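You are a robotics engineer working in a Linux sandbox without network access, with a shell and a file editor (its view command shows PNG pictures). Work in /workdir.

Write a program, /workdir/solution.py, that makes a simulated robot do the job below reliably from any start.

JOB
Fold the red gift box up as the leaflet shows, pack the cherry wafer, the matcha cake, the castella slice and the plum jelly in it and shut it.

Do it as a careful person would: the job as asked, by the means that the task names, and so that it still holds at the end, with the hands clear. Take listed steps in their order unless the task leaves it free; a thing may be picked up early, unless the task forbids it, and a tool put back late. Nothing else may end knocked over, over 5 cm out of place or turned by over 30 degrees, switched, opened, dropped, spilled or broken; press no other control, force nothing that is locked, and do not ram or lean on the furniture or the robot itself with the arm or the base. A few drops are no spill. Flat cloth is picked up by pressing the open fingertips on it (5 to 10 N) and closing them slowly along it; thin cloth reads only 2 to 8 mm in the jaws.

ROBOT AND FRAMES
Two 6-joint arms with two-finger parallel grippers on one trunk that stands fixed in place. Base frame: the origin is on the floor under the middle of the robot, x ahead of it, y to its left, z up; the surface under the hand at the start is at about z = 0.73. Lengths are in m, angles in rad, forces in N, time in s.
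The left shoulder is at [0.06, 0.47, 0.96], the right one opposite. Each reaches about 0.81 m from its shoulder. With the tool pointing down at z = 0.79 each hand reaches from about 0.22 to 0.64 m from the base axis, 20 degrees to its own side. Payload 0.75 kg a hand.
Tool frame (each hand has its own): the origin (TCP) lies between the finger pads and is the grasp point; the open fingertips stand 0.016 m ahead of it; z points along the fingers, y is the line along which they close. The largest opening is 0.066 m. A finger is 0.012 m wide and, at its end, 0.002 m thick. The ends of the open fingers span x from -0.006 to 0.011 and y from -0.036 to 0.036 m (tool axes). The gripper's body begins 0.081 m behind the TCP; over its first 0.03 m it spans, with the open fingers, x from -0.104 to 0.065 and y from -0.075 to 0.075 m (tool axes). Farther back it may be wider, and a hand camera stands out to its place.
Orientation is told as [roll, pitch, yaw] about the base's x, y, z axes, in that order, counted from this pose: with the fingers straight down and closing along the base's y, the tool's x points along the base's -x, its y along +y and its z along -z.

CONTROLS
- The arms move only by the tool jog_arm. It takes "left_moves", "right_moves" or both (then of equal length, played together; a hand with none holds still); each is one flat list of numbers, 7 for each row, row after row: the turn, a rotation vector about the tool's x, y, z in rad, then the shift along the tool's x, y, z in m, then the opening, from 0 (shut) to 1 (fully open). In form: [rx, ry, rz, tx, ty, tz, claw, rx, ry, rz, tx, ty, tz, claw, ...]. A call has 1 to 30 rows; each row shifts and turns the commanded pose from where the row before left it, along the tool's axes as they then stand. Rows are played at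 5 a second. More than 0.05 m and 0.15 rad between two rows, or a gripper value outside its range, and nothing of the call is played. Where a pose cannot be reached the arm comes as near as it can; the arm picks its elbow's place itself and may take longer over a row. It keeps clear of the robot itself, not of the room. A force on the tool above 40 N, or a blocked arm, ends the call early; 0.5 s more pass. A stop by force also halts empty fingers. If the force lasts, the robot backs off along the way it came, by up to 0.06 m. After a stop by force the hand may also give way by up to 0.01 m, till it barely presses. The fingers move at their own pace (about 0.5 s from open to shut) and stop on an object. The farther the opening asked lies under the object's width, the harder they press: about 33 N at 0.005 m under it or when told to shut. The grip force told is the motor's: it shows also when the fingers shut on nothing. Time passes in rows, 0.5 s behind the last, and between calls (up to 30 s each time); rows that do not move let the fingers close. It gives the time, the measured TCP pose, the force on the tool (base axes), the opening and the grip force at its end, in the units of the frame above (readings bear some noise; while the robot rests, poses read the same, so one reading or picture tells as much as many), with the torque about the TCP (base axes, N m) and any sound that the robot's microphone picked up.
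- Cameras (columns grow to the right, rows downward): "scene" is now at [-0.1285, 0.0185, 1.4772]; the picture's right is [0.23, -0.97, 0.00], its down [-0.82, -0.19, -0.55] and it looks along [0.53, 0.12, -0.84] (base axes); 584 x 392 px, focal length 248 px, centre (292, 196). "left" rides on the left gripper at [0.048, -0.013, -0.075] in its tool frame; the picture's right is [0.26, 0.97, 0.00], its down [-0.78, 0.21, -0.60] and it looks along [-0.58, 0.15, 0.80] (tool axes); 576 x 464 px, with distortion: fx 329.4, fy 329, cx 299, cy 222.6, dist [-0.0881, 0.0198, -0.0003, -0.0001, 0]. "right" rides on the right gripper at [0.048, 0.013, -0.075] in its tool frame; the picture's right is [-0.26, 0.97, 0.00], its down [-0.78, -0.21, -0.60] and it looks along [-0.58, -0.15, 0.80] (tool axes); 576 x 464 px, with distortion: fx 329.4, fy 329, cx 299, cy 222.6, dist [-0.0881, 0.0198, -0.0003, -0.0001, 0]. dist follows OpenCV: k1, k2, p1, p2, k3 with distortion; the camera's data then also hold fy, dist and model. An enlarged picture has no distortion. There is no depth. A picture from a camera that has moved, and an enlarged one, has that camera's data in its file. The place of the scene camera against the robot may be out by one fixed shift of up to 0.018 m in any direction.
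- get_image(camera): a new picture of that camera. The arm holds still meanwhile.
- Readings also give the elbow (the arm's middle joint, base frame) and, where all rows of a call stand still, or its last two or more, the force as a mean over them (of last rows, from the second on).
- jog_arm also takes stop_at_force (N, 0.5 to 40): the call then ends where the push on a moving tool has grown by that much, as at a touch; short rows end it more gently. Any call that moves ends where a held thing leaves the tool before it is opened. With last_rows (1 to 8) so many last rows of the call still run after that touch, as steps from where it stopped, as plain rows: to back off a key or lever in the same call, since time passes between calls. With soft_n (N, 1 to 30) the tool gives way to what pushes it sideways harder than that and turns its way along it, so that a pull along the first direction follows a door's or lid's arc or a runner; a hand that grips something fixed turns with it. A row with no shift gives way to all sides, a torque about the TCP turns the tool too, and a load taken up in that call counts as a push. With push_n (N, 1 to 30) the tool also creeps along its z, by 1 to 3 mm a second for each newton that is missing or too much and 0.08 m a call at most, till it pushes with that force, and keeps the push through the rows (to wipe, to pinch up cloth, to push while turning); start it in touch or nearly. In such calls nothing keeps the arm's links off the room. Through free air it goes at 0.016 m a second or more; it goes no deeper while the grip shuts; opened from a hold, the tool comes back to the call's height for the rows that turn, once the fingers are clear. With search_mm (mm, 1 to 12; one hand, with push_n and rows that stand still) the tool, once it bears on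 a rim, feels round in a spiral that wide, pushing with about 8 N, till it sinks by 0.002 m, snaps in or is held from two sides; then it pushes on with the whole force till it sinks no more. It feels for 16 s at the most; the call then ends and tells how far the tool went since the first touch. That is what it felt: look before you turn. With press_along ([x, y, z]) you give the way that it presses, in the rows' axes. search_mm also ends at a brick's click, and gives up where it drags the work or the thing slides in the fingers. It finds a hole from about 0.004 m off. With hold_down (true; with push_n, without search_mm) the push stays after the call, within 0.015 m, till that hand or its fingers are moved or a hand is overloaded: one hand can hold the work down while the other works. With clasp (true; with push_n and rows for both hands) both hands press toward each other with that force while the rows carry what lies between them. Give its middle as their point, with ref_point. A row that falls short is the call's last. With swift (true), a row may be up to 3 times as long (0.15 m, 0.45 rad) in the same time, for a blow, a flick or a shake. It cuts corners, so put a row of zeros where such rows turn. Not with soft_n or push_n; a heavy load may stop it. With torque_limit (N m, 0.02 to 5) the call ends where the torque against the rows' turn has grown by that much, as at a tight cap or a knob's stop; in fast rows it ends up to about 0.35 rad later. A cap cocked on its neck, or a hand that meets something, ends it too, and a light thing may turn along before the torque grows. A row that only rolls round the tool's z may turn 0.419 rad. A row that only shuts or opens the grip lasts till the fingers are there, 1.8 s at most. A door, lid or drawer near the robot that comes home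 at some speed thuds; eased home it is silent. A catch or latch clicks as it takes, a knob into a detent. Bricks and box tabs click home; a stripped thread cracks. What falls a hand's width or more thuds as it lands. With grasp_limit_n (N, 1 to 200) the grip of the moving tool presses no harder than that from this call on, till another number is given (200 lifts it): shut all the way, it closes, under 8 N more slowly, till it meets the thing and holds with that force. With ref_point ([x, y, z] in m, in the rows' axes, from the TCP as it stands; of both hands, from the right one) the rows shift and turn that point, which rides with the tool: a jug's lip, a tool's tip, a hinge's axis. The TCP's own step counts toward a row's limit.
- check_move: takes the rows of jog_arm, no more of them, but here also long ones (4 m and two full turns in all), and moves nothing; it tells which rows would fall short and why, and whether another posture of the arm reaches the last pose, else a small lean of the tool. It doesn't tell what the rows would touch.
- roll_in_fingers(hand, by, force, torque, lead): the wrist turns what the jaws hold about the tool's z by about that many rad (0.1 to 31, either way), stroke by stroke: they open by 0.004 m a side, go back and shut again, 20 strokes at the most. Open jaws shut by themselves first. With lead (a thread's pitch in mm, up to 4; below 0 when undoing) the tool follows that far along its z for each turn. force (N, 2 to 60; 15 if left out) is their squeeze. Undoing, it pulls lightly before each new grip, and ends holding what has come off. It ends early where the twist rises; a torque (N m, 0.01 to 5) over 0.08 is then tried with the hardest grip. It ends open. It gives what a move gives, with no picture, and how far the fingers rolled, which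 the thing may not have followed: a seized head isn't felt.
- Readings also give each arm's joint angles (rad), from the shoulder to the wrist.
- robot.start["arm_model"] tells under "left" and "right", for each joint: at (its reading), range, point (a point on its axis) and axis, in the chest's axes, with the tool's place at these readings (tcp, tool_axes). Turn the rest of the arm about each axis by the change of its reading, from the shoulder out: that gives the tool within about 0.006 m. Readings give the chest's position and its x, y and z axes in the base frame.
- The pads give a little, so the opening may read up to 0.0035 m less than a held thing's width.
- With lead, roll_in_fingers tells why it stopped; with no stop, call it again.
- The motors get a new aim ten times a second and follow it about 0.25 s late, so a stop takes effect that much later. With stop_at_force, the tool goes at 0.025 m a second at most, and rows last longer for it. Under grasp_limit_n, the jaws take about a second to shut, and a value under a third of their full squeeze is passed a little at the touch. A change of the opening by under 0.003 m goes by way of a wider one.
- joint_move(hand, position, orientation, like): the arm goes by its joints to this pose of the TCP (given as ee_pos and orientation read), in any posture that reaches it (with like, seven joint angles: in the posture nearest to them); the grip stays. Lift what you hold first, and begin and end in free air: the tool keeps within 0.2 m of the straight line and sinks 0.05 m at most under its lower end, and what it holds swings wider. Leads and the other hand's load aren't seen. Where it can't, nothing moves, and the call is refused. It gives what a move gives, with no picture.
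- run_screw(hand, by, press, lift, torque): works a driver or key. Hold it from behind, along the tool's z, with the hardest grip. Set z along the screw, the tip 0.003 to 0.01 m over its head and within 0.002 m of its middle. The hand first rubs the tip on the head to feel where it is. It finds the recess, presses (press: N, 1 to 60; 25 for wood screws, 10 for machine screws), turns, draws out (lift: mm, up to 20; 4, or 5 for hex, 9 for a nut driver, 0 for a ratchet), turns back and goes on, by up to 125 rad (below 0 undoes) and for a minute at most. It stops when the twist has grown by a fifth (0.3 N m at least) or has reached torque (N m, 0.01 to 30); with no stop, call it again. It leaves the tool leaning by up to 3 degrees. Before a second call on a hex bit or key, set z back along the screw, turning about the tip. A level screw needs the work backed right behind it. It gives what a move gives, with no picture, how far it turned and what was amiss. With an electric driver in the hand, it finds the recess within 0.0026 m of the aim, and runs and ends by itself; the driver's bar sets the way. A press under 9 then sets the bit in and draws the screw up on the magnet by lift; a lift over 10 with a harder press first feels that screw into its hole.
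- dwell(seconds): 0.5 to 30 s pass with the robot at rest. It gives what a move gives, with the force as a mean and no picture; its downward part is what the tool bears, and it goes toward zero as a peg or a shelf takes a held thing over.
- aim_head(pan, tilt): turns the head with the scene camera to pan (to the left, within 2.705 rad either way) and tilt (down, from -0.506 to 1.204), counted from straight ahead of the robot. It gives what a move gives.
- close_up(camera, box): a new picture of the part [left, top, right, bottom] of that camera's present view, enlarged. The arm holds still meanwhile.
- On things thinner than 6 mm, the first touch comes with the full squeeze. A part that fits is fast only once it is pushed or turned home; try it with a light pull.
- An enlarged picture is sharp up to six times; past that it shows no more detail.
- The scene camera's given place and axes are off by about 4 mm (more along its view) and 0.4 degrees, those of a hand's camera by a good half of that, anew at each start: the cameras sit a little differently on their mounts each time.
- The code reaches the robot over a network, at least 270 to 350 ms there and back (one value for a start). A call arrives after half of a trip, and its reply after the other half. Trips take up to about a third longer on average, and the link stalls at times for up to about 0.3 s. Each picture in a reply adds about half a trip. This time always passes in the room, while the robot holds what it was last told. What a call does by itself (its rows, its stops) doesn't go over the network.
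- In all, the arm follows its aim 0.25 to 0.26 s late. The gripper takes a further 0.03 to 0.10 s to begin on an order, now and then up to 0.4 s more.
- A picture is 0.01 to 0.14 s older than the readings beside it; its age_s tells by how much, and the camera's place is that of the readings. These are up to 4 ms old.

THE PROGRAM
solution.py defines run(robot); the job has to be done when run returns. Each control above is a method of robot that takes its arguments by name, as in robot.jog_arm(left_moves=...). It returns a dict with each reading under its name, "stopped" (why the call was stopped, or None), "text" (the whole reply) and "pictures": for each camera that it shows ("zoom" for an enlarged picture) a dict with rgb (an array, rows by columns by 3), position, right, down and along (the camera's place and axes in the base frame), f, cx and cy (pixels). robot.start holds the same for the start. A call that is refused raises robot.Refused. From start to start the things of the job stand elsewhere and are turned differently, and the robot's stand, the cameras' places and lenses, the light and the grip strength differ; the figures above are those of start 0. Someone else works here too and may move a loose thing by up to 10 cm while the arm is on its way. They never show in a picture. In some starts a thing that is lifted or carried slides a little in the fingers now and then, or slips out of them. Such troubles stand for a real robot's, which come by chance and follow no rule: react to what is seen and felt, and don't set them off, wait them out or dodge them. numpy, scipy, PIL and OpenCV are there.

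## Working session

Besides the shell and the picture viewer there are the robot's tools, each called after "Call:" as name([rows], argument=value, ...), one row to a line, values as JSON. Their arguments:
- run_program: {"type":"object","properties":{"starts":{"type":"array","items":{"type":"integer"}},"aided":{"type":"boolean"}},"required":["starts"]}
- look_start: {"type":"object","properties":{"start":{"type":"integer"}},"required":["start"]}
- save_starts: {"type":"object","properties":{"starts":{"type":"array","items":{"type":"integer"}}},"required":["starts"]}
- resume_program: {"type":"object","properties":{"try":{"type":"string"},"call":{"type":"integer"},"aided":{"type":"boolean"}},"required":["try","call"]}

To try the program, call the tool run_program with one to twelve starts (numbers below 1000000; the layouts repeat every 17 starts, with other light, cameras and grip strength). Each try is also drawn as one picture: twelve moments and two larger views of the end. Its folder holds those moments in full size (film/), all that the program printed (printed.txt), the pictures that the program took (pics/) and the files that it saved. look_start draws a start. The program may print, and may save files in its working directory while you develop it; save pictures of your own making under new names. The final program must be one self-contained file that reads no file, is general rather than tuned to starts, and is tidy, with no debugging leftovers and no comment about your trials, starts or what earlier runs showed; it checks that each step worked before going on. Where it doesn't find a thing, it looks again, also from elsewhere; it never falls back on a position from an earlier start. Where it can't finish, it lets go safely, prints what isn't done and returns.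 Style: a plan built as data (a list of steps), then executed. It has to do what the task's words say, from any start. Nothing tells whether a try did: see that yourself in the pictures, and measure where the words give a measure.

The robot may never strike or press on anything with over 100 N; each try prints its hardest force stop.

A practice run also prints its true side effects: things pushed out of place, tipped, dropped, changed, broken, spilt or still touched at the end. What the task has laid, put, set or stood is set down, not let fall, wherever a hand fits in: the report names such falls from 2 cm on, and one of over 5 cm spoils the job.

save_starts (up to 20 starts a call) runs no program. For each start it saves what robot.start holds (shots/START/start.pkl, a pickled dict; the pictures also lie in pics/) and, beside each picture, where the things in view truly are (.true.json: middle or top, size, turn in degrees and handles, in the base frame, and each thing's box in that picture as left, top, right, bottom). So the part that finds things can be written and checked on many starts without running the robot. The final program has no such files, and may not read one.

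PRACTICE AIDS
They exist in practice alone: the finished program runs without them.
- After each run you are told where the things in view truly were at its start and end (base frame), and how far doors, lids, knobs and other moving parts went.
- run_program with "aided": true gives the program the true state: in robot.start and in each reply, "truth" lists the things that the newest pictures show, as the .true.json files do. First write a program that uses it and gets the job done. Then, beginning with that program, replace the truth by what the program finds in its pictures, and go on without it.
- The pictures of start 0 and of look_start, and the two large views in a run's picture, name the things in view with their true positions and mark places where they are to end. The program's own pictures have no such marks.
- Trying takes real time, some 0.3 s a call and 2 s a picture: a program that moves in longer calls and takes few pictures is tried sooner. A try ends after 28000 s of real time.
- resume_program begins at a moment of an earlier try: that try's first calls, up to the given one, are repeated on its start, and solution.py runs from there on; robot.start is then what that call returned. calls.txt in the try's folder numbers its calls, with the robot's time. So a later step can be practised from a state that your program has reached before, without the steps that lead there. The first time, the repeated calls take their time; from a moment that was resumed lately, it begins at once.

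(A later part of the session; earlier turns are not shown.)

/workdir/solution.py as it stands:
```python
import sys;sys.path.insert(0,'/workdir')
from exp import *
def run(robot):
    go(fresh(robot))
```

```bash
cd /workdir; ls; wc -l src/*.py exp.py solution.py; cat exp.py; cat sm.sh pr.sh
```

```text
__pycache__
dev.py
exp.py
fit0.py
fit1.py
fit2.py
geo0.py
kin.py
pics
pr.sh
reach.py
room6.pkl
runs
servo.py
servo2.py
shots
sm.sh
solution.py
src
start0
tipcal.py
tipcal2.py
tipcal3.py
tipcal4.py
    86 src/a_geometry.py
   336 src/b_arm.py
   257 src/c_vision.py
    92 src/d_calibrate.py
   125 src/e_robot.py
    85 src/f_box.py
   153 src/f_sight.py
   168 src/g_ways.py
   113 src/h_plan.py
   162 src/i_work.py
   291 src/j_steps.py
   101 src/k_pack.py
    93 src/l_run.py
   142 exp.py
     4 solution.py
  2208 total
import sys,pickle,glob;sys.path.insert(0,'/workdir/src')
from e_robot import *
np.set_printoptions(linewidth=200,suppress=True,precision=4)
def truth(T):
    if not T: return ''
    o=[]
    for t in T:
        n=t['name']
        if n=='red gift box': o.insert(0,'box %s %g tilt %g'%(t['centre'],t['yaw'],t['tilt']))
        elif 'now' in t and abs(t['now'])>1.5: o.append('%s %g'%(n[13:].replace('left ','L').replace('right ','R'),t['now']))
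    return '; '.join(o)
def save(b,extra,name='state'):
    pickle.dump(({h:vars(b.hands[h]) for h in HANDS},b.scene_error,extra),open(name+'.pkl','wb'))
def restore(robot,path):
    b=Bench.__new__(Bench);b.robot=robot;b.hands=Hands(robot);b.scene=None
    A,b.scene_error,extra=pickle.load(open(path,'rb'))
    for h in HANDS:
        vars(b.hands[h]).update(A[h]);w=b.hands[h].way
        if not hasattr(w,'at'): w.at=TIP
    return b,extra
class Frame:
    def __init__(s,place): s.o=vec(place[0],place[1],TABLE);s.R=turn(UP*place[2])
    def p(s,*a): return s.o+s.R@vec(*a)*MM
    def d(s,*a): return s.R@vec(*a)
    def inv(s,p): return s.R.T@(p-s.o)/MM
def rep(b,F,tag,pic=True,hands=HANDS):
    s=''
    for h in hands:
        a=b.hands[h];s+=' %s %s err %s f %s w %.1f|'%(h[0],np.round(F.inv(a.tip(a.way.at)[0]),1),np.round(F.inv(a.tip(a.way.at)[0])-F.inv(a.way.p),1),np.round(F.R.T@a.felt),a.width*1e3)
    T=b.hands.reply.get('truth')
    if pic:
        if b.scene is None: b.picture('scene')
        pix=b.scene.project(F.p(0,0,30) if pic in (True,1) else F.p(*pic));w=b.scene.size/4.5
        T=b.robot.close_up(camera='scene',box=[int(a) for a in(*(pix-w/2),*(pix+w/2))]).get('truth')
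    print(tag,b.hands.reply['t'],s,truth(T),b.hands.heard);b.hands.heard=''
def ang(b,name):
    for t in b.hands.reply.get('truth') or []:
        if t['name']=='red gift box '+name: return t.get('now')
def boxpos(b):
    for t in b.hands.reply.get('truth') or []:
        if t['name']=='red gift box': return t['centre'],t['yaw']
def retruth(b,F,off):
    """frame from truth; off = calibrated minus true"""
    for t in b.hands.reply.get('truth') or []:
        if t['name']=='red gift box':
            G=Frame(vec(t['centre'][0],t['centre'][1],np.radians(t['yaw']))+off);F.o,F.R=G.o,G.R

from l_run import *
PIV={'left side':(-91.6,0),'right side':(91.6,0),'front wall':(0,-81.7),'back wall':(0,81.6),'lid':(0,129.4),'lid flap':(0,282.6)}
def myname(n,side):
    n=n[13:].replace('lid wing','wing').replace('lid flap','flap')
    a,b=('near','far')[::side]
    return n.replace('left',a).replace('right',b)
def truebox(T,old,off=None):
    """Box from truth; off=(shift xy, dyaw, about xy)"""
    t=[t for t in T if t['name']=='red gift box']
    if not t: return None
    t=t[0];yaw=np.radians(t['yaw']);side=1 if np.cos(yaw)>0 else -1
    ang=dict(old.angles) if old else dict.fromkeys(PANELS,0.0)
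    for k in T:
        if 'now' in k and k['name'].startswith('red gift box'): ang[myname(k['name'],side)]=k['now']
    x0=vec(t['centre'][0],side*t['centre'][1],side*wrap(yaw,np.pi))
    def res(x):
        B=Box(side,x,ang);r=[(x[:2]-x0[:2])*1e3,[np.degrees(x[2]-x0[2])]]
        for k in T:
            if k['name'][13:] in PIV and 'pivot' in k:
                n=myname(k['name'],side);rot,sh=B.frame(n)
                r.append((rot@vec(*PANELS[n][1],0)*MM+sh-k['pivot'])[:2]*1e3)
        return np.concatenate(r)
    x=solve(res,x0,1e-5,2)[0]
    if off is not None:
        p=vec(x[0],side*x[1],0);c=vec(*off[3:5],0);p=turn(UP*off[2])@(p-c)+c+vec(*off[:2],0)
        x=vec(p[0],side*p[1],x[2]+side*off[2])
    return Box(side,x,ang)
class Count:
    def __init__(s,r,n=0): s.r=r;s.n=n;s.seen={};s.start=r.start;s.Refused=getattr(r,'Refused',Exception)
    def __getattr__(s,k):
        f=getattr(s.r,k)
        def g(**a):
            s.n+=1;r=f(**a);s.last=r
            for t in r.get('truth') or []:
                if 'now' in t and t['name'].startswith('red gift box'): s.seen[t['name']]=t['now']
            return r
        return g
def short(n): return ''.join(w[0] for w in n.split()) if ' ' in n else n
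class Dev(Job):
    off=None
    def saw(s,sight,box,loose,scanned):
        T=s.robot.last.get('truth');mis=sight.misfit(box);true=None
        o='LOC %s mis %.3f'%(np.round(box.place*(1e3,1e3,57.3)),mis)
        if T:
            if s.off is None:
                t=truebox(T,box);P=lambda b:vec(b.place[0],b.side*b.place[1],b.side*b.place[2]);s.off=np.r_[P(box)-P(t),P(t)[:2]]
            true=truebox(T,box.bent({myname(k,box.side):a for k,a in s.robot.seen.items()}),s.off)
        if true:
            o+=' err %s '%np.round((box.place-true.place)*(1e3,1e3,57.3),1)
            o+=' '.join('%s%s %.0f%+.0f'%('*'*(n in scanned),short(n),true.angles[n],box.angles[n]-true.angles[n]) for n in PANELS if n in scanned or abs(box.angles[n]-true.angles[n])>5 or abs(s.box.angles[n]-true.angles[n])>5)
        else: o+=' '+' '.join('%s %.0f'%(short(n),box.angles[n]) for n in PANELS if n in scanned or abs(box.angles[n]-s.box.angles[n])>5)
        print(o)
        pickle.dump((s.robot.last['pictures']['zoom'],s.scene_error,s.box,true or box,scanned,loose),open('v%d.pkl'%s.robot.n,'wb'))
    def tr(s):
        T=s.hands.reply.get('truth') or []
        return truth([t for t in T if abs(t.get('now',99)-(s.box.angles[myname(t['name'],s.box.side)] if 'now' in t else 0))>1.2])
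    def st(s,tag,*hands):
        if s.box is None: return
        o=''
        for h in hands:
            a=s.hands[h];o+=' %s lag %s w%.1f'%(h[0],np.round(s.box.basis.T@(a.tip(a.way.at)[0]-a.way.p)*1e3,1),a.width*1e3)
        r=s.hands.reply
        print(tag,round(r['t']),'#%d'%s.robot.n,o,s.tr(),s.hands.heard,r['stopped'] or '',[k for k in r if 'reach' in k] or '');s.hands.heard=''
        s.mark('n%d'%s.robot.n)
    def mark(s,name):
        pickle.dump(({h:vars(s.hands[h]) for h in HANDS},s.scene_error,s.box,s.off,s.room,s.locked,s.misfit),open(name+'.pkl','wb'))
def resume(robot,path,n=0):
    robot=Count(robot,n);s=Dev.__new__(Dev);s.robot=robot;s.hands=Hands(robot);s.scene=None
    if not path.endswith('.pkl'): path=glob.glob('/workdir/runs/%s*'%path)[0][14:]+'/n%d.pkl'%n
    d=pickle.load(open('/workdir/runs/'+path,'rb'));s.scene_error=d[1]
    for h in HANDS:
        vars(s.hands[h]).update(d[0][h]);w=s.hands[h].way
        if not hasattr(w,'at'): w.at=TIP
    if len(d)>=4:
        s.box,s.off=d[2:4]
        if len(d)>5: s.locked,s.misfit=d[5:7]
        if len(d)>4: s.room=d[4]
        else: s.room=pickle.load(open('/workdir/room6.pkl','rb'))
    else:
        s.box=Box(1,d[2]);s.off=np.r_[d[2]-vec(0.454,-0.016,np.radians(5.2)),0.454,-0.016]
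    return s
    
def go(s,first=0,last=99):
    plan=[Step("find the box",Job.begin,(),(),None)]+PLAN
    if isinstance(first,str): first=[k for k,p in enumerate(plan) if first in p.words][0]
    if isinstance(last,str): last=[k for k,p in enumerate(plan) if last in p.words][0]
    import time
    for step in plan[first:last+1]:
        try: s.perform(step)
        except (Trouble,s.robot.Refused) as e:
            print('GAVE UP',step.words,e);s.retreat();return
    s.st('END cpu %.0f'%time.process_time())
def quiet(): sys.stdout=open('log.txt','w',buffering=1)
def fresh(robot):
    quiet();return Dev(Count(robot))
#!/bin/bash
# summary of runs: sm.sh first_run_number [last]
for d in /workdir/runs/*; do n=$(basename $d); k=$((10#${n%%_*})); if [ $k -ge $1 ] && [ $k -le ${2:-999} ]; then
echo "--- $n: $(grep -c '^==' $d/printed.txt) steps, last: $(grep '^==' $d/printed.txt | tail -1 | cut -c1-50)"; grep -nE '^(Could|GAVE|END|FAULT|Trace|Stopped|The box|[A-Za-z]*Error)' $d/printed.txt | cut -c1-${3:-150}; fi; done
#!/bin/bash
# print the newest run's output: pr.sh [first line] [last line]
d=$(ls -d /workdir/runs/* | tail -1); sed 's/np\.int64//g;s/np\.float64//g' $d/printed.txt | cut -c1-${3:-190} | sed -n "${1:-1},${2:-\$}p"
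```

```bash
cd /workdir; cat src/a_geometry.py src/b_arm.py src/e_robot.py
```

```text
import re
from collections import namedtuple
from itertools import product

import cv2
import numpy as np
from scipy.ndimage import map_coordinates
from scipy.spatial.distance import cdist
from scipy.spatial.transform import Rotation

MM = 0.001
TABLE = 0.730                       # height of the table top
CARD = 3 * MM                       # thickness of the card
UP = np.array([0.0, 0.0, 1.0])
HANDS = ("left", "right")
OTHER = dict(zip(HANDS, HANDS[::-1]))
SIDE = {"left": 1, "right": -1}


class Trouble(Exception):
    """A step could not be done."""


# ---------------------------------------------------------------- geometry

def vec(*a):
    return np.array(a, float)


def unit(v):
    v = np.asarray(v, float)
    return v / np.linalg.norm(v)


def turn(v):
    """Rotation matrix of a rotation vector."""
    return cv2.Rodrigues(np.asarray(v, float))[0]


def turns(axis, angles):
    """Rotation matrices about one axis by many angles."""
    k, angles = np.cross(np.eye(3), axis), np.asarray(angles)[..., None, None]
    return np.eye(3) + np.sin(angles) * k + (1 - np.cos(angles)) * (k @ k)


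def turn_of(m):
    """Rotation vector of a rotation matrix."""
    return Rotation.from_matrix(m).as_rotvec()


def axes(z, y):
    """Tool axes with the fingers along z, closing as nearly along y as can be."""
    z = unit(z)
    y = unit(np.asarray(y, float) - z * (z @ np.asarray(y, float)))
    return np.stack([np.cross(y, z), y, z], 1)


def sind(a):
    return np.sin(np.radians(a))


def cosd(a):
    return np.cos(np.radians(a))


def wrap(a, period=2 * np.pi):
    return (a + period / 2) % period - period / 2


def excess(value, easy, hard):
    """A cost that is 0 up to the easy value and 1 at the hard one."""
    return np.maximum((value - easy) / (hard - easy), 0) ** 2


def solve(residual, x, step, rounds=4):
    """Gauss-Newton least squares; gives the solution and its information matrix."""
    x = np.array(x, float)
    step = np.broadcast_to(step, x.shape)
    for _ in range(rounds):
        r = residual(x)
        jac = np.stack([(residual(x + d) - r) / s for d, s in zip(np.diag(step), step)], 1)
        x = x - np.linalg.lstsq(jac, r, rcond=None)[0]
    return x, jac.T @ jac


DOWNWARD = axes(-UP, (0, 1, 0))
from a_geometry import *  # DEV
# -------------------------------------------------------------------- arms

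JOINTS = [0, 1, 3, 4, 5, 6]                             # the model's third joint is fixed
STIFFNESS = vec(43, 265, 227, 10, 37, 10)               # N m / rad of the joint servos
FRICTION = vec(5.0, 1.7, 3.5, 3.0, 1.7, 3.0) * 1e-3     # rad of lag without load
LOAD_FRICTION = 1.9e-3                                  # further rad of lag for each N m
SAG = 3.25e-3                                           # rad for each N m of weight
TIP = vec(0.003, 0, 0.016)                              # middle of the fingers' ends, tool axes
WRIST = vec(0, 0, 0.2)                                  # from the wrist to the TCP, tool axes
REACH = 0.58                                            # of the wrist from the shoulder, with the elbow still bent
JAW = 0.066                                             # widest opening
ROW = 0.2                                               # seconds


class Way:
    """A waypoint: where the tool's point `at` is to be, the tool's axes, its opening and the force to bear there."""

    def __init__(self, p, rot, gap=0.0, force=(0, 0, 0), speed=0.15, at=TIP):
        self.p, self.rot, self.gap, self.at = np.array(p, float), rot, gap, at
        self.force, self.speed = np.array(force, float), speed

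    def but(self, shift=0.0, **changes):
        fields = dict(p=self.p + shift, rot=self.rot, gap=self.gap, force=self.force, speed=self.speed, at=self.at)
        return Way(**{**fields, **changes})

    def backed(self):
        """The waypoint a little up and back from this one, by which the hand comes and goes."""
        return self.but(0.035 * unit(UP - self.rot[:, 2]), force=np.zeros(3), speed=0.15)

    def turned(self, pivot, spin):
        return self.but(p=pivot + turn(spin) @ (self.p - pivot), rot=turn(spin) @ self.rot)

    def towards(self, other, s):
        return Way(self.p + s * (other.p - self.p),
                   turn(s * turn_of(other.rot @ self.rot.T)) @ self.rot,
                   self.gap + s * (other.gap - self.gap),
                   self.force + s * (other.force - self.force), other.speed,
                   self.at + s * (other.at - self.at))

    def rows_to(self, other):
        here = self.p + self.rot @ (other.at - self.at)
        need = max(np.linalg.norm(other.p - here) / (other.speed * ROW),
                   np.linalg.norm(turn_of(other.rot @ self.rot.T)) / 0.11,
                   np.linalg.norm(other.force - self.force) / 3.0,
                   abs(other.gap - self.gap) / 0.02)
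        return max(1, int(np.ceil(need - 1e-6)))


def in_rows(last, paths):
    """The waypoints of each row that leads the hands, in step, from their last waypoints along their paths."""
    fine = {name: [] for name in paths}
    for k in range(max(map(len, paths.values()))):
        goal = {name: path[min(k, len(path) - 1)] for name, path in paths.items()}
        n = max(last[name].rows_to(goal[name]) for name in paths)
        for name in paths:
            fine[name] += [last[name].towards(goal[name], (i + 1) / n) for i in range(n)]
        last = goal
    return fine


def poses(path):
    """TCP places and tool axes along a path, closely enough spaced to follow the wrist."""
    ways = list(path[:1])
    for a, b in zip(path, path[1:]):
        n = int(np.linalg.norm(turn_of(b.rot @ a.rot.T)) / 0.25) + 1
        ways += [a.towards(b, (k + 1) / n) for k in range(n)]
    return np.array([w.p - w.rot @ w.at for w in ways]), np.array([w.rot for w in ways])


class Arm:
    """One arm: its chain, its calibration, and commands that make up for friction and sag."""

    def __init__(self, start, name):
        model, chest = start["arm_model"][name], np.array(start["chest position"])
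        self.name, self.side = name, SIDE[name]
        self.zero = np.array(model["at"])[JOINTS]
        self.limits = np.array(model["range"])[JOINTS]
        self.points = np.array(model["point"])[JOINTS] + chest
        self.hinges = np.array([unit(a) for a in np.array(model["axis"])[JOINTS]])
        self.tcp = np.array(model["tcp"]) + chest
        self.tool = Rotation.from_matrix(np.array(model["tool_axes"]).T).as_matrix()
        self.shoulder = self.points[1]
        self.straight = self.chain(np.zeros(6))
        self.error = np.zeros(17)       # joint zeros, base shift, camera shift, camera turn, base tilt
        self.read(start)
        self.mount = None               # the hand camera's told pose in tool axes
        self.settle(*self.chain(self.q)[:2], self.width)

    def chain(self, q):
        """TCP, tool axes, Jacobian and joint places at these joint angles."""
        rot, shift, places, hinges = np.eye(3), np.zeros(3), [], []
        for hinge, point, angle in zip(self.hinges, self.points, q - self.zero):
            places.append(rot @ point + shift)
            hinges.append(rot @ hinge)
            step = turn(hinge * angle)
            shift = shift + rot @ (point - step @ point)
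            rot = rot @ step
        tcp, places, hinges = rot @ self.tcp + shift, np.array(places), np.array(hinges)
        return tcp, rot @ self.tool, np.vstack([np.cross(hinges, tcp - places).T, hinges.T]), places

    def invert(self, tcp, rot, q):
        """Joint angles near q for a pose, and by how much they miss it."""
        weight = vec(1, 1, 1, 0.2, 0.2, 0.2)
        for _ in range(60):
            p, r, jac, _ = self.chain(q)
            miss = weight * np.r_[tcp - p, turn_of(rot @ r.T)]
            if np.abs(miss).max() < 2e-5:
                break
            jac = jac * weight[:, None]
            step = jac.T @ np.linalg.solve(jac @ jac.T + 1e-5 * np.eye(6), miss)
            q = np.clip(q + step * min(1.0, 0.3 / np.abs(step).max()), *self.limits.T)
        return q, np.linalg.norm(miss)

    def postures(self, tcp, rot):
        """Joint angles along paths of tool poses (the last axis before the vectors runs along a path).

        Gives them for the wrist bent either way, with how ill each path suits the arm (over 1 is doubtful)."""
        _, tool, jac, at = self.straight
        upper, fore, hinges = at[2] - at[1], at[4] - at[2], jac[3:].T
        ahead = np.cross(hinges[1], UP)
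        wrist = tcp - rot @ WRIST - self.shoulder - self.error[6:9]
        a, b, far = np.linalg.norm(upper), np.linalg.norm(fore), np.linalg.norm(wrist, axis=-1)
        span, rise = np.clip(far, 0.05, a + b - 1e-4), np.arcsin(wrist[..., 2] / far)
        pitch = np.arctan2(upper[2], upper @ ahead) - rise - np.arccos((a * a + span ** 2 - b * b) / (2 * a * span))
        droop = np.arctan2(fore[2], fore @ ahead) - rise + np.arccos((b * b + span ** 2 - a * a) / (2 * b * span))
        swing = np.arctan2(np.cross(ahead, wrist) @ hinges[0], wrist @ ahead)
        basis = np.stack([hinges[3], hinges[4], np.cross(hinges[3], hinges[4])], 1)
        m = basis.T @ turns(hinges[1], -droop) @ turns(hinges[0], -swing) @ rot @ tool.T @ basis
        q = np.stack([swing, pitch, droop - pitch, np.arctan2(m[..., 1, 0], -m[..., 2, 0]),
                      np.arccos(np.clip(m[..., 0, 0], -1, 1)),
                      np.arctan2(m[..., 0, 1], m[..., 0, 2]) * np.sign(hinges[3] @ hinges[5])], -1)
        crossed = np.abs(wrap(np.diff(q[..., 3], prepend=q[..., :1, 3]))) > np.pi / 2     # the wrist passes straight
        flipped = (np.cumsum(crossed, -1) % 2 == 1)[..., None]
        other = q * (1, 1, 1, 1, -1, 1) + (0, 0, 0, np.pi, 0, np.pi)
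        q = np.unwrap(np.stack([np.where(flipped, other, q), np.where(flipped, q, other)]), axis=-2)
        middle = (q.max(-2, keepdims=True) + q.min(-2, keepdims=True)) / 2
        q = q + wrap(middle) - middle - self.error[:6]
        room = np.minimum(q - self.limits[:, 0], self.limits[:, 1] - q).min(-1)
        strain = (excess(far, REACH - 0.03, REACH) + excess(np.abs(q[..., 4]), 0.6, 0.25) + excess(room, 0.35, 0.12)
                  + 0.2 * excess(np.abs(q[..., 3]), 1.2, 2.4))
        return q, strain.max(-1)

    def posture(self, path):
        """The best joint angles to begin a path with."""
        q, strain = self.postures(*poses(path))
        starts = q[strain.argsort(), 0]
        for start in starts[:2 * (strain.min() > 1)]:
            try:
                self.track(in_rows({self.name: path[0]}, {self.name: path})[self.name], start)
                return start
            except Trouble:
                continue
        return starts[0]

    def elbow(self, q):
        _, _, jac, at = self.straight
        return self.shoulder + turns(jac[3:, 0], q[..., 0]) @ turns(jac[3:, 1], q[..., 1]) @ (at[2] - at[1])

    def weight_torque(self, q):
        tcp, rot, jac, at = self.chain(q)
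        masses = vec(0, 0.8, 0.35, 0.4, 0.12, 0.45)
        centres = np.array([at[0], (at[1] + at[2]) / 2, 0.4 * at[2] + 0.6 * at[3], (at[3] + at[4]) / 2,
                            (at[4] + at[5]) / 2, tcp - rot @ vec(0.005, 0, 0.1)])
        return np.array([jac[3:, j] @ np.cross(masses[j:] @ (centres[j:] - at[j]), -9.81 * UP)
                         for j in range(6)])

    def read(self, reply):
        rot = Rotation.from_euler("xyz", reply[self.name + "_orientation"]).as_matrix() @ DOWNWARD
        self.q = self.invert(np.array(reply[self.name + "_ee_pos"]), rot,
                             np.array(reply[self.name + "_joint angles"])[JOINTS])[0]
        self.width = reply[self.name + "_width"]
        self.felt = np.array(reply[self.name + "_ft_force"])

    def read_camera(self, place, rot):
        """Joint angles from the camera pose told with a picture, which is newer than the last reading."""
        if self.mount is None:
            tcp, tool = self.chain(self.q)[:2]
            self.mount = (tool.T @ (place - tcp), tool.T @ rot)
        tool = rot @ self.mount[1].T
        self.q = self.invert(place - tool @ self.mount[0], tool, self.q)[0]

    def settle(self, tcp, rot, gap):
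        """Take this commanded pose as the one that the next rows start from."""
        self.command, self.aim, self.sense = (tcp, rot), self.q, np.zeros(6)
        self.way, self.adrift = Way(*self.tip(), gap), False

    def true_tool(self, q, error=None):
        error = self.error if error is None else error
        tcp, rot = self.chain(q + error[:6])[:2]
        tilt = turn((*error[15:], 0))
        return self.shoulder + tilt @ (tcp - self.shoulder) + error[6:9], tilt @ rot

    def tip(self, at=TIP):
        """Where a point of the tool truly is, and the tool's true axes."""
        tcp, rot = self.true_tool(self.q)
        return tcp + rot @ at, rot

    def borne(self):
        """The force that the tool bears, judged by how far it lags behind its waypoint."""
        _, rot, jac, _ = self.chain(self.q)
        lever = jac[:3] + np.cross(jac[3:].T, rot @ self.way.at).T
        return self.way.force + np.linalg.solve(lever / STIFFNESS @ lever.T, self.way.p - self.tip(self.way.at)[0])

    def joints_for(self, way, near, rounds=25):
        """Joint angles near `near` for a waypoint, and by how much the fingertips miss it.

        With the wrist nearly straight or the arm stretched, the tool's axes give way before its tip does."""
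        weight = vec(1, 1, 1, 0.02, 0.02, 0.02)
        damping = vec(0.002, 0.002, 0.002, 0.004, 0.001, 0.001)
        low, high = self.limits[:, 0] + 0.04, self.limits[:, 1] - 0.04
        low[2] = 0.55
        q, tilt = np.array(near, float), turn((*self.error[15:], 0))
        aim, aim_rot = self.shoulder + tilt.T @ (way.p - self.error[6:9] - self.shoulder), tilt.T @ way.rot
        for _ in range(rounds + 2):
            tcp, rot, jac, _ = self.chain(q + self.error[:6])
            miss = np.r_[aim - tcp - rot @ way.at, turn_of(aim_rot @ rot.T)]
            jac[:3] += np.cross(jac[3:].T, rot @ way.at).T
            jac = jac * weight[:, None]
            for _ in range(2):
                step = np.linalg.solve(jac.T @ jac + np.diag(damping ** 2), jac.T @ (weight * miss))
                jac = jac * ~((q <= low) & (step < 0) | (q >= high) & (step > 0))
            q = np.clip(q + step * min(1.0, 0.3 / (np.abs(step).max() + 1e-9)), low, high)
            if np.abs(step).max() < 2e-4:
                break
        return q, np.linalg.norm(miss[:3]), np.linalg.norm(miss[3:])

    def track(self, ways, q):
        """Joint angles along closely spaced waypoints, from q on."""
        steps = []
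        for way in ways:
            q, miss, askew = self.joints_for(way, q, 3)
            if miss > 4 * MM or askew > 0.3:
                raise Trouble("the %s hand cannot reach %s" % (self.name, np.round(way.p, 3)))
            steps.append((way, q))
        return steps

    def sweep(self, path):
        """Waypoints and joint angles that take the fingertips straight to a path's start, the wrist turning evenly."""
        goal = path[0]
        end, miss, _ = self.joints_for(goal, self.posture(path))
        if miss > 4 * MM:
            raise Trouble("the %s hand cannot reach %s" % (self.name, np.round(goal.p, 3)))
        here, change = self.way.but(p=self.way.p + self.way.rot @ (goal.at - self.way.at), at=goal.at), end - self.aim
        count = int(max(np.linalg.norm(goal.p - here.p) / 0.038, np.linalg.norm(change[3:]) / 0.115,
                        np.linalg.norm(turn_of(goal.rot @ here.rot.T)) / 0.1)) + 2
        steps = []
        for s in np.linspace(0, 1, count + 1)[1:]:
            way, q = here.towards(goal, s), self.aim + s * change
            for _ in range(6):
                tcp, rot = self.true_tool(q)
                jac = self.chain(q)[2][:3, :3]
                q[:3] += np.linalg.solve(jac.T @ jac + 1e-3 * np.eye(3), jac.T @ (way.p - tcp - rot @ way.at))
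                q[2] = max(q[2], 0.55)
            steps.append((way.but(rot=rot), q))
        return steps + [(goal, end)]

    def row(self, way, q):
        """The jog row that brings the arm to these joint angles while it bears the waypoint's force."""
        self.sense = np.clip(self.sense + (q - self.aim) / 1e-3, -1, 1)
        self.aim, self.way = q, way
        _, rot, jac, _ = self.chain(q)
        push = jac.T @ np.r_[way.force, np.cross(rot @ way.at, way.force)]
        weight = self.weight_torque(q)
        lead = self.sense * (FRICTION + LOAD_FRICTION * np.abs(weight)) - SAG * weight + push / STIFFNESS
        tcp, rot = self.chain(np.clip(q + lead, *self.limits.T))[:2]
        last_tcp, last_rot = self.command
        spin, shift = turn_of(last_rot.T @ rot), last_rot.T @ (tcp - last_tcp)
        spin *= min(1.0, 0.148 / (np.linalg.norm(spin) + 1e-9))
        shift *= min(1.0, 0.049 / (np.linalg.norm(shift) + 1e-9))
        self.command = (last_tcp + last_rot @ shift, last_rot @ turn(spin))
        return [float(a) for a in (*spin, *shift, np.clip(way.gap / JAW, 0, 1))]


class Hands:
    """Both arms, moved along waypoints."""

    def __init__(self, robot):
        self.robot = robot
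        self.arms = {name: Arm(robot.start, name) for name in HANDS}
        self.heard = ""

    def __getitem__(self, name):
        return self.arms[name]

    def take(self, reply):
        for arm in self.arms.values():
            arm.read(reply)
        self.heard += " ".join(line for line in reply["text"].splitlines() if line.startswith("heard"))
        self.reply = reply
        return reply

    def move(self, paths, **options):
        """Follow a list of waypoints with each hand named; equally long lists run in step."""
        paths = {name: [path] if isinstance(path, Way) else list(path) for name, path in paths.items()}
        fine = in_rows({name: self[name].way for name in paths}, paths)
        return self.play({name: self[name].track(ways, self[name].aim) for name, ways in fine.items()}, **options)

    def play(self, steps, carrying=False, **options):
        """Send equally long lists of waypoints and joint angles to the robot.

        Card that slides off the fingers ends a call too; unless something is being carried, the move goes on."""
        done, count = 0, len(next(iter(steps.values())))
        while done < count:
            rows = {name + "_moves": [a for step in steps[name][done:done + 30] for a in self[name].row(*step)]
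                    for name in steps}
            reply = self.take(self.robot.jog_arm(**rows, **options))
            fault = reply["stopped"] or next((key for key in reply if "out of reach" in key), None)
            if not fault:
                done += 30
                continue
            print('FAULT', reply[fault] if fault in reply else fault)  # DEV
            for name in steps:
                arm = self[name]
                arm.settle(*arm.chain(arm.q)[:2], arm.width)
                arm.adrift = not reply["stopped"]
            row = re.search(r"row (\d+)", fault)
            if carrying or not row or "left the tool" not in fault:
                raise Trouble("a move ended early (%s)" % fault)
            done += int(row.group(1))
            if done >= count:
                return self.move({name: steps[name][-1][0] for name in steps})

    def swing(self, name, path):
        """Go through free air to the start of a path, in the posture that suits the path."""
        return self.play({name: self[name].sweep(path)})

    def jump(self, name, way):
        """Go by the joints to a waypoint in free air; the robot's command is known afterwards."""
        arm = self[name]
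        q = arm.joints_for(way, arm.posture([way]))[0]
        tcp, rot = arm.chain(q)[:2]
        self.take(self.robot.joint_move(
            hand=name, position=tcp.tolist(), like=np.insert(q, 2, 0.0).tolist(),
            orientation=Rotation.from_matrix(rot @ DOWNWARD).as_euler("xyz").tolist()))
        arm.settle(tcp, rot, arm.way.gap)
from d_calibrate import *  # DEV
# ------------------------------------------------------ looking and moving

GAZES = ((0.0, 0.93), (0.0, 0.8), (0.3, 0.93), (-0.3, 0.93))       # pan and tilt of the head


class Bench:
    """The robot at its table: calibrated hands and cameras."""

    def __init__(self, robot):
        self.robot = robot
        self.hands = Hands(robot)
        self.scene_error = np.zeros(6)
        self.scene = None
        for name in HANDS:
            self.hands[name].read_camera(*View(robot.start["pictures"][name]).told)

    def picture(self, camera):
        reply = self.robot.get_image(camera=camera)
        view = View(reply["pictures"][camera])
        if camera == "scene":
            view.place, view.rot = nudged(view.told, self.scene_error)
            self.scene = view
        else:
            arm = self.hands[camera]
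            arm.read_camera(*view.told)
            view.place, view.rot = hand_camera(arm, arm.q, view.told)
            view.hidden = finger_mask(view, arm)
        return view

    def close_up(self, points, margin=8):
        """An enlarged scene picture that shows these points."""
        pixels = self.scene.project(points)
        low, high = pixels.min(0) - margin, pixels.max(0) + margin
        size = self.scene.size * np.clip(((high - low) / self.scene.size).max(), 1 / 6, 1)
        corner = np.clip((low + high - size) / 2, 0, self.scene.size - size)
        reply = self.robot.close_up(camera="scene", box=[int(a) for a in (*corner, *(corner + size))])
        view = View(reply["pictures"]["zoom"])
        view.place, view.rot = nudged(view.told, self.scene_error)
        return view

    def rest_way(self, name):
        arm = self.hands[name]
        p = vec(0.30, 0.43 * arm.side, 0.96)
        return Way(p, DOWNWARD, JAW, speed=0.24)

    def park(self, names=HANDS):
        paths = {}
        for name in names:
            way = self.hands[name].way
            lifted = way.but(p=vec(*way.p[:2], max(way.p[2], 0.88)), force=np.zeros(3), speed=0.2)
            paths[name] = [lifted, self.rest_way(name)]
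        self.hands.move(paths)

    def find_blank(self):
        """The flat blank's place, with the enlarged picture that showed it and the camera's pose against it."""
        for pan, tilt in GAZES:
            self.robot.aim_head(pan=pan, tilt=tilt)
            place = rough_blank(self.picture("scene"))
            if place is None:
                continue
            view = self.close_up(laid(place, BLANK))
            place = fit_blank(view, lambda x: ((view.place, view.rot), x), place, vec(0.05, 0.05, 0.2),
                              (20, 12, 8, 5))[0]
            shot = measure_pose(view, (view.place, view.rot), place, False)
            if shot:
                return shot
        raise Trouble("the flat box is not to be seen")

    def look_round(self, name, place):
        """Pictures of the blank from one hand in many postures; its errors are fitted as they come."""
        arm, shots = self.hands[name], []
        middle = laid(place, vec(0, 0.06))
        for out, sideways, roll, dx, dy in LOOKS:
            aim = middle + vec(dx, arm.side * dy, 0)
            rot = leaning(arm, aim, out, sideways, roll)
            p = aim - rot @ vec(-0.055, 0, 0.12)
            way = Way(vec(p[0], p[1], max(p[2], 0.84)), rot, JAW, speed=0.2)
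            while np.linalg.norm(way.p - 0.21 * rot[:, 2] - arm.shoulder) > 0.56:
                way = way.but(0.02 * unit((arm.shoulder - way.p) * (1, 1, 0)))
            self.hands.move({name: [way, way]})
            view = self.picture(name)
            shot = measure_pose(view, (view.place, view.rot), place, True)
            if shot:
                shots.append(dict(shot, q=arm.q))
                arm.error = solve(lambda e: self.arm_residual(arm, shots, e, place), arm.error, 1e-5, 2)[0]
        return shots

    @staticmethod
    def arm_residual(arm, shots, error, place):
        return np.concatenate([pose_residual(s, hand_camera(arm, s["q"], s["view"].told, error), place)
                               for s in shots] + [error / ERROR_SPREAD])

    def calibrate(self):
        """Fit the errors of both arms and all cameras, using the flat blank as the target; gives its place."""
        self.scene_error = np.zeros(6)
        for name in HANDS:
            self.hands[name].error = np.zeros(17)
            self.hands.jump(name, self.rest_way(name))
        scene, shots = self.find_blank(), {}
        place, view = scene["place"], scene["view"]
        for name in HANDS:
            shots[name] = self.look_round(name, place)
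            self.park([name])
        if np.abs((self.find_blank()["place"] - place) * (1, 1, 0.2)).max() > 1.5 * MM:
            raise Trouble("the box was moved while the hands looked at it")
        if min(map(len, shots.values())) < 4:
            raise Trouble("a hand's camera saw too little of the box")
        arms = [self.hands[name] for name in HANDS]
        fingers = [finger_residual(arm, shots[arm.name]) for arm in arms]

        def residual(x):
            parts = [pose_residual(scene, nudged(view.told, x[3:9]), x[:3]), x[3:9] / np.repeat((0.012, 0.006), 3)]
            for arm, finger, error in zip(arms, fingers, x[9:].reshape(2, -1)):
                gaps = finger(error)
                parts += [self.arm_residual(arm, shots[arm.name], error, x[:3]), gaps / (1 + gaps ** 2) ** 0.25]
            return np.concatenate(parts)

        x = solve(residual, np.r_[place, self.scene_error, arms[0].error, arms[1].error], 1e-5, 5)[0]
        print('calib', np.round(x[:3], 4), 'scene', np.round(x[3:9] * 1e3, 1), 'chi', np.sum(residual(x) ** 2), len(residual(x)), 'shots', [len(a) for a in shots.values()])  # DEV
        self.scene_error = x[3:9]
        for arm, error in zip(arms, x[9:].reshape(2, -1)):
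            arm.error = error
            arm.way = Way(*arm.tip(), arm.way.gap)
        return x[:3]
```

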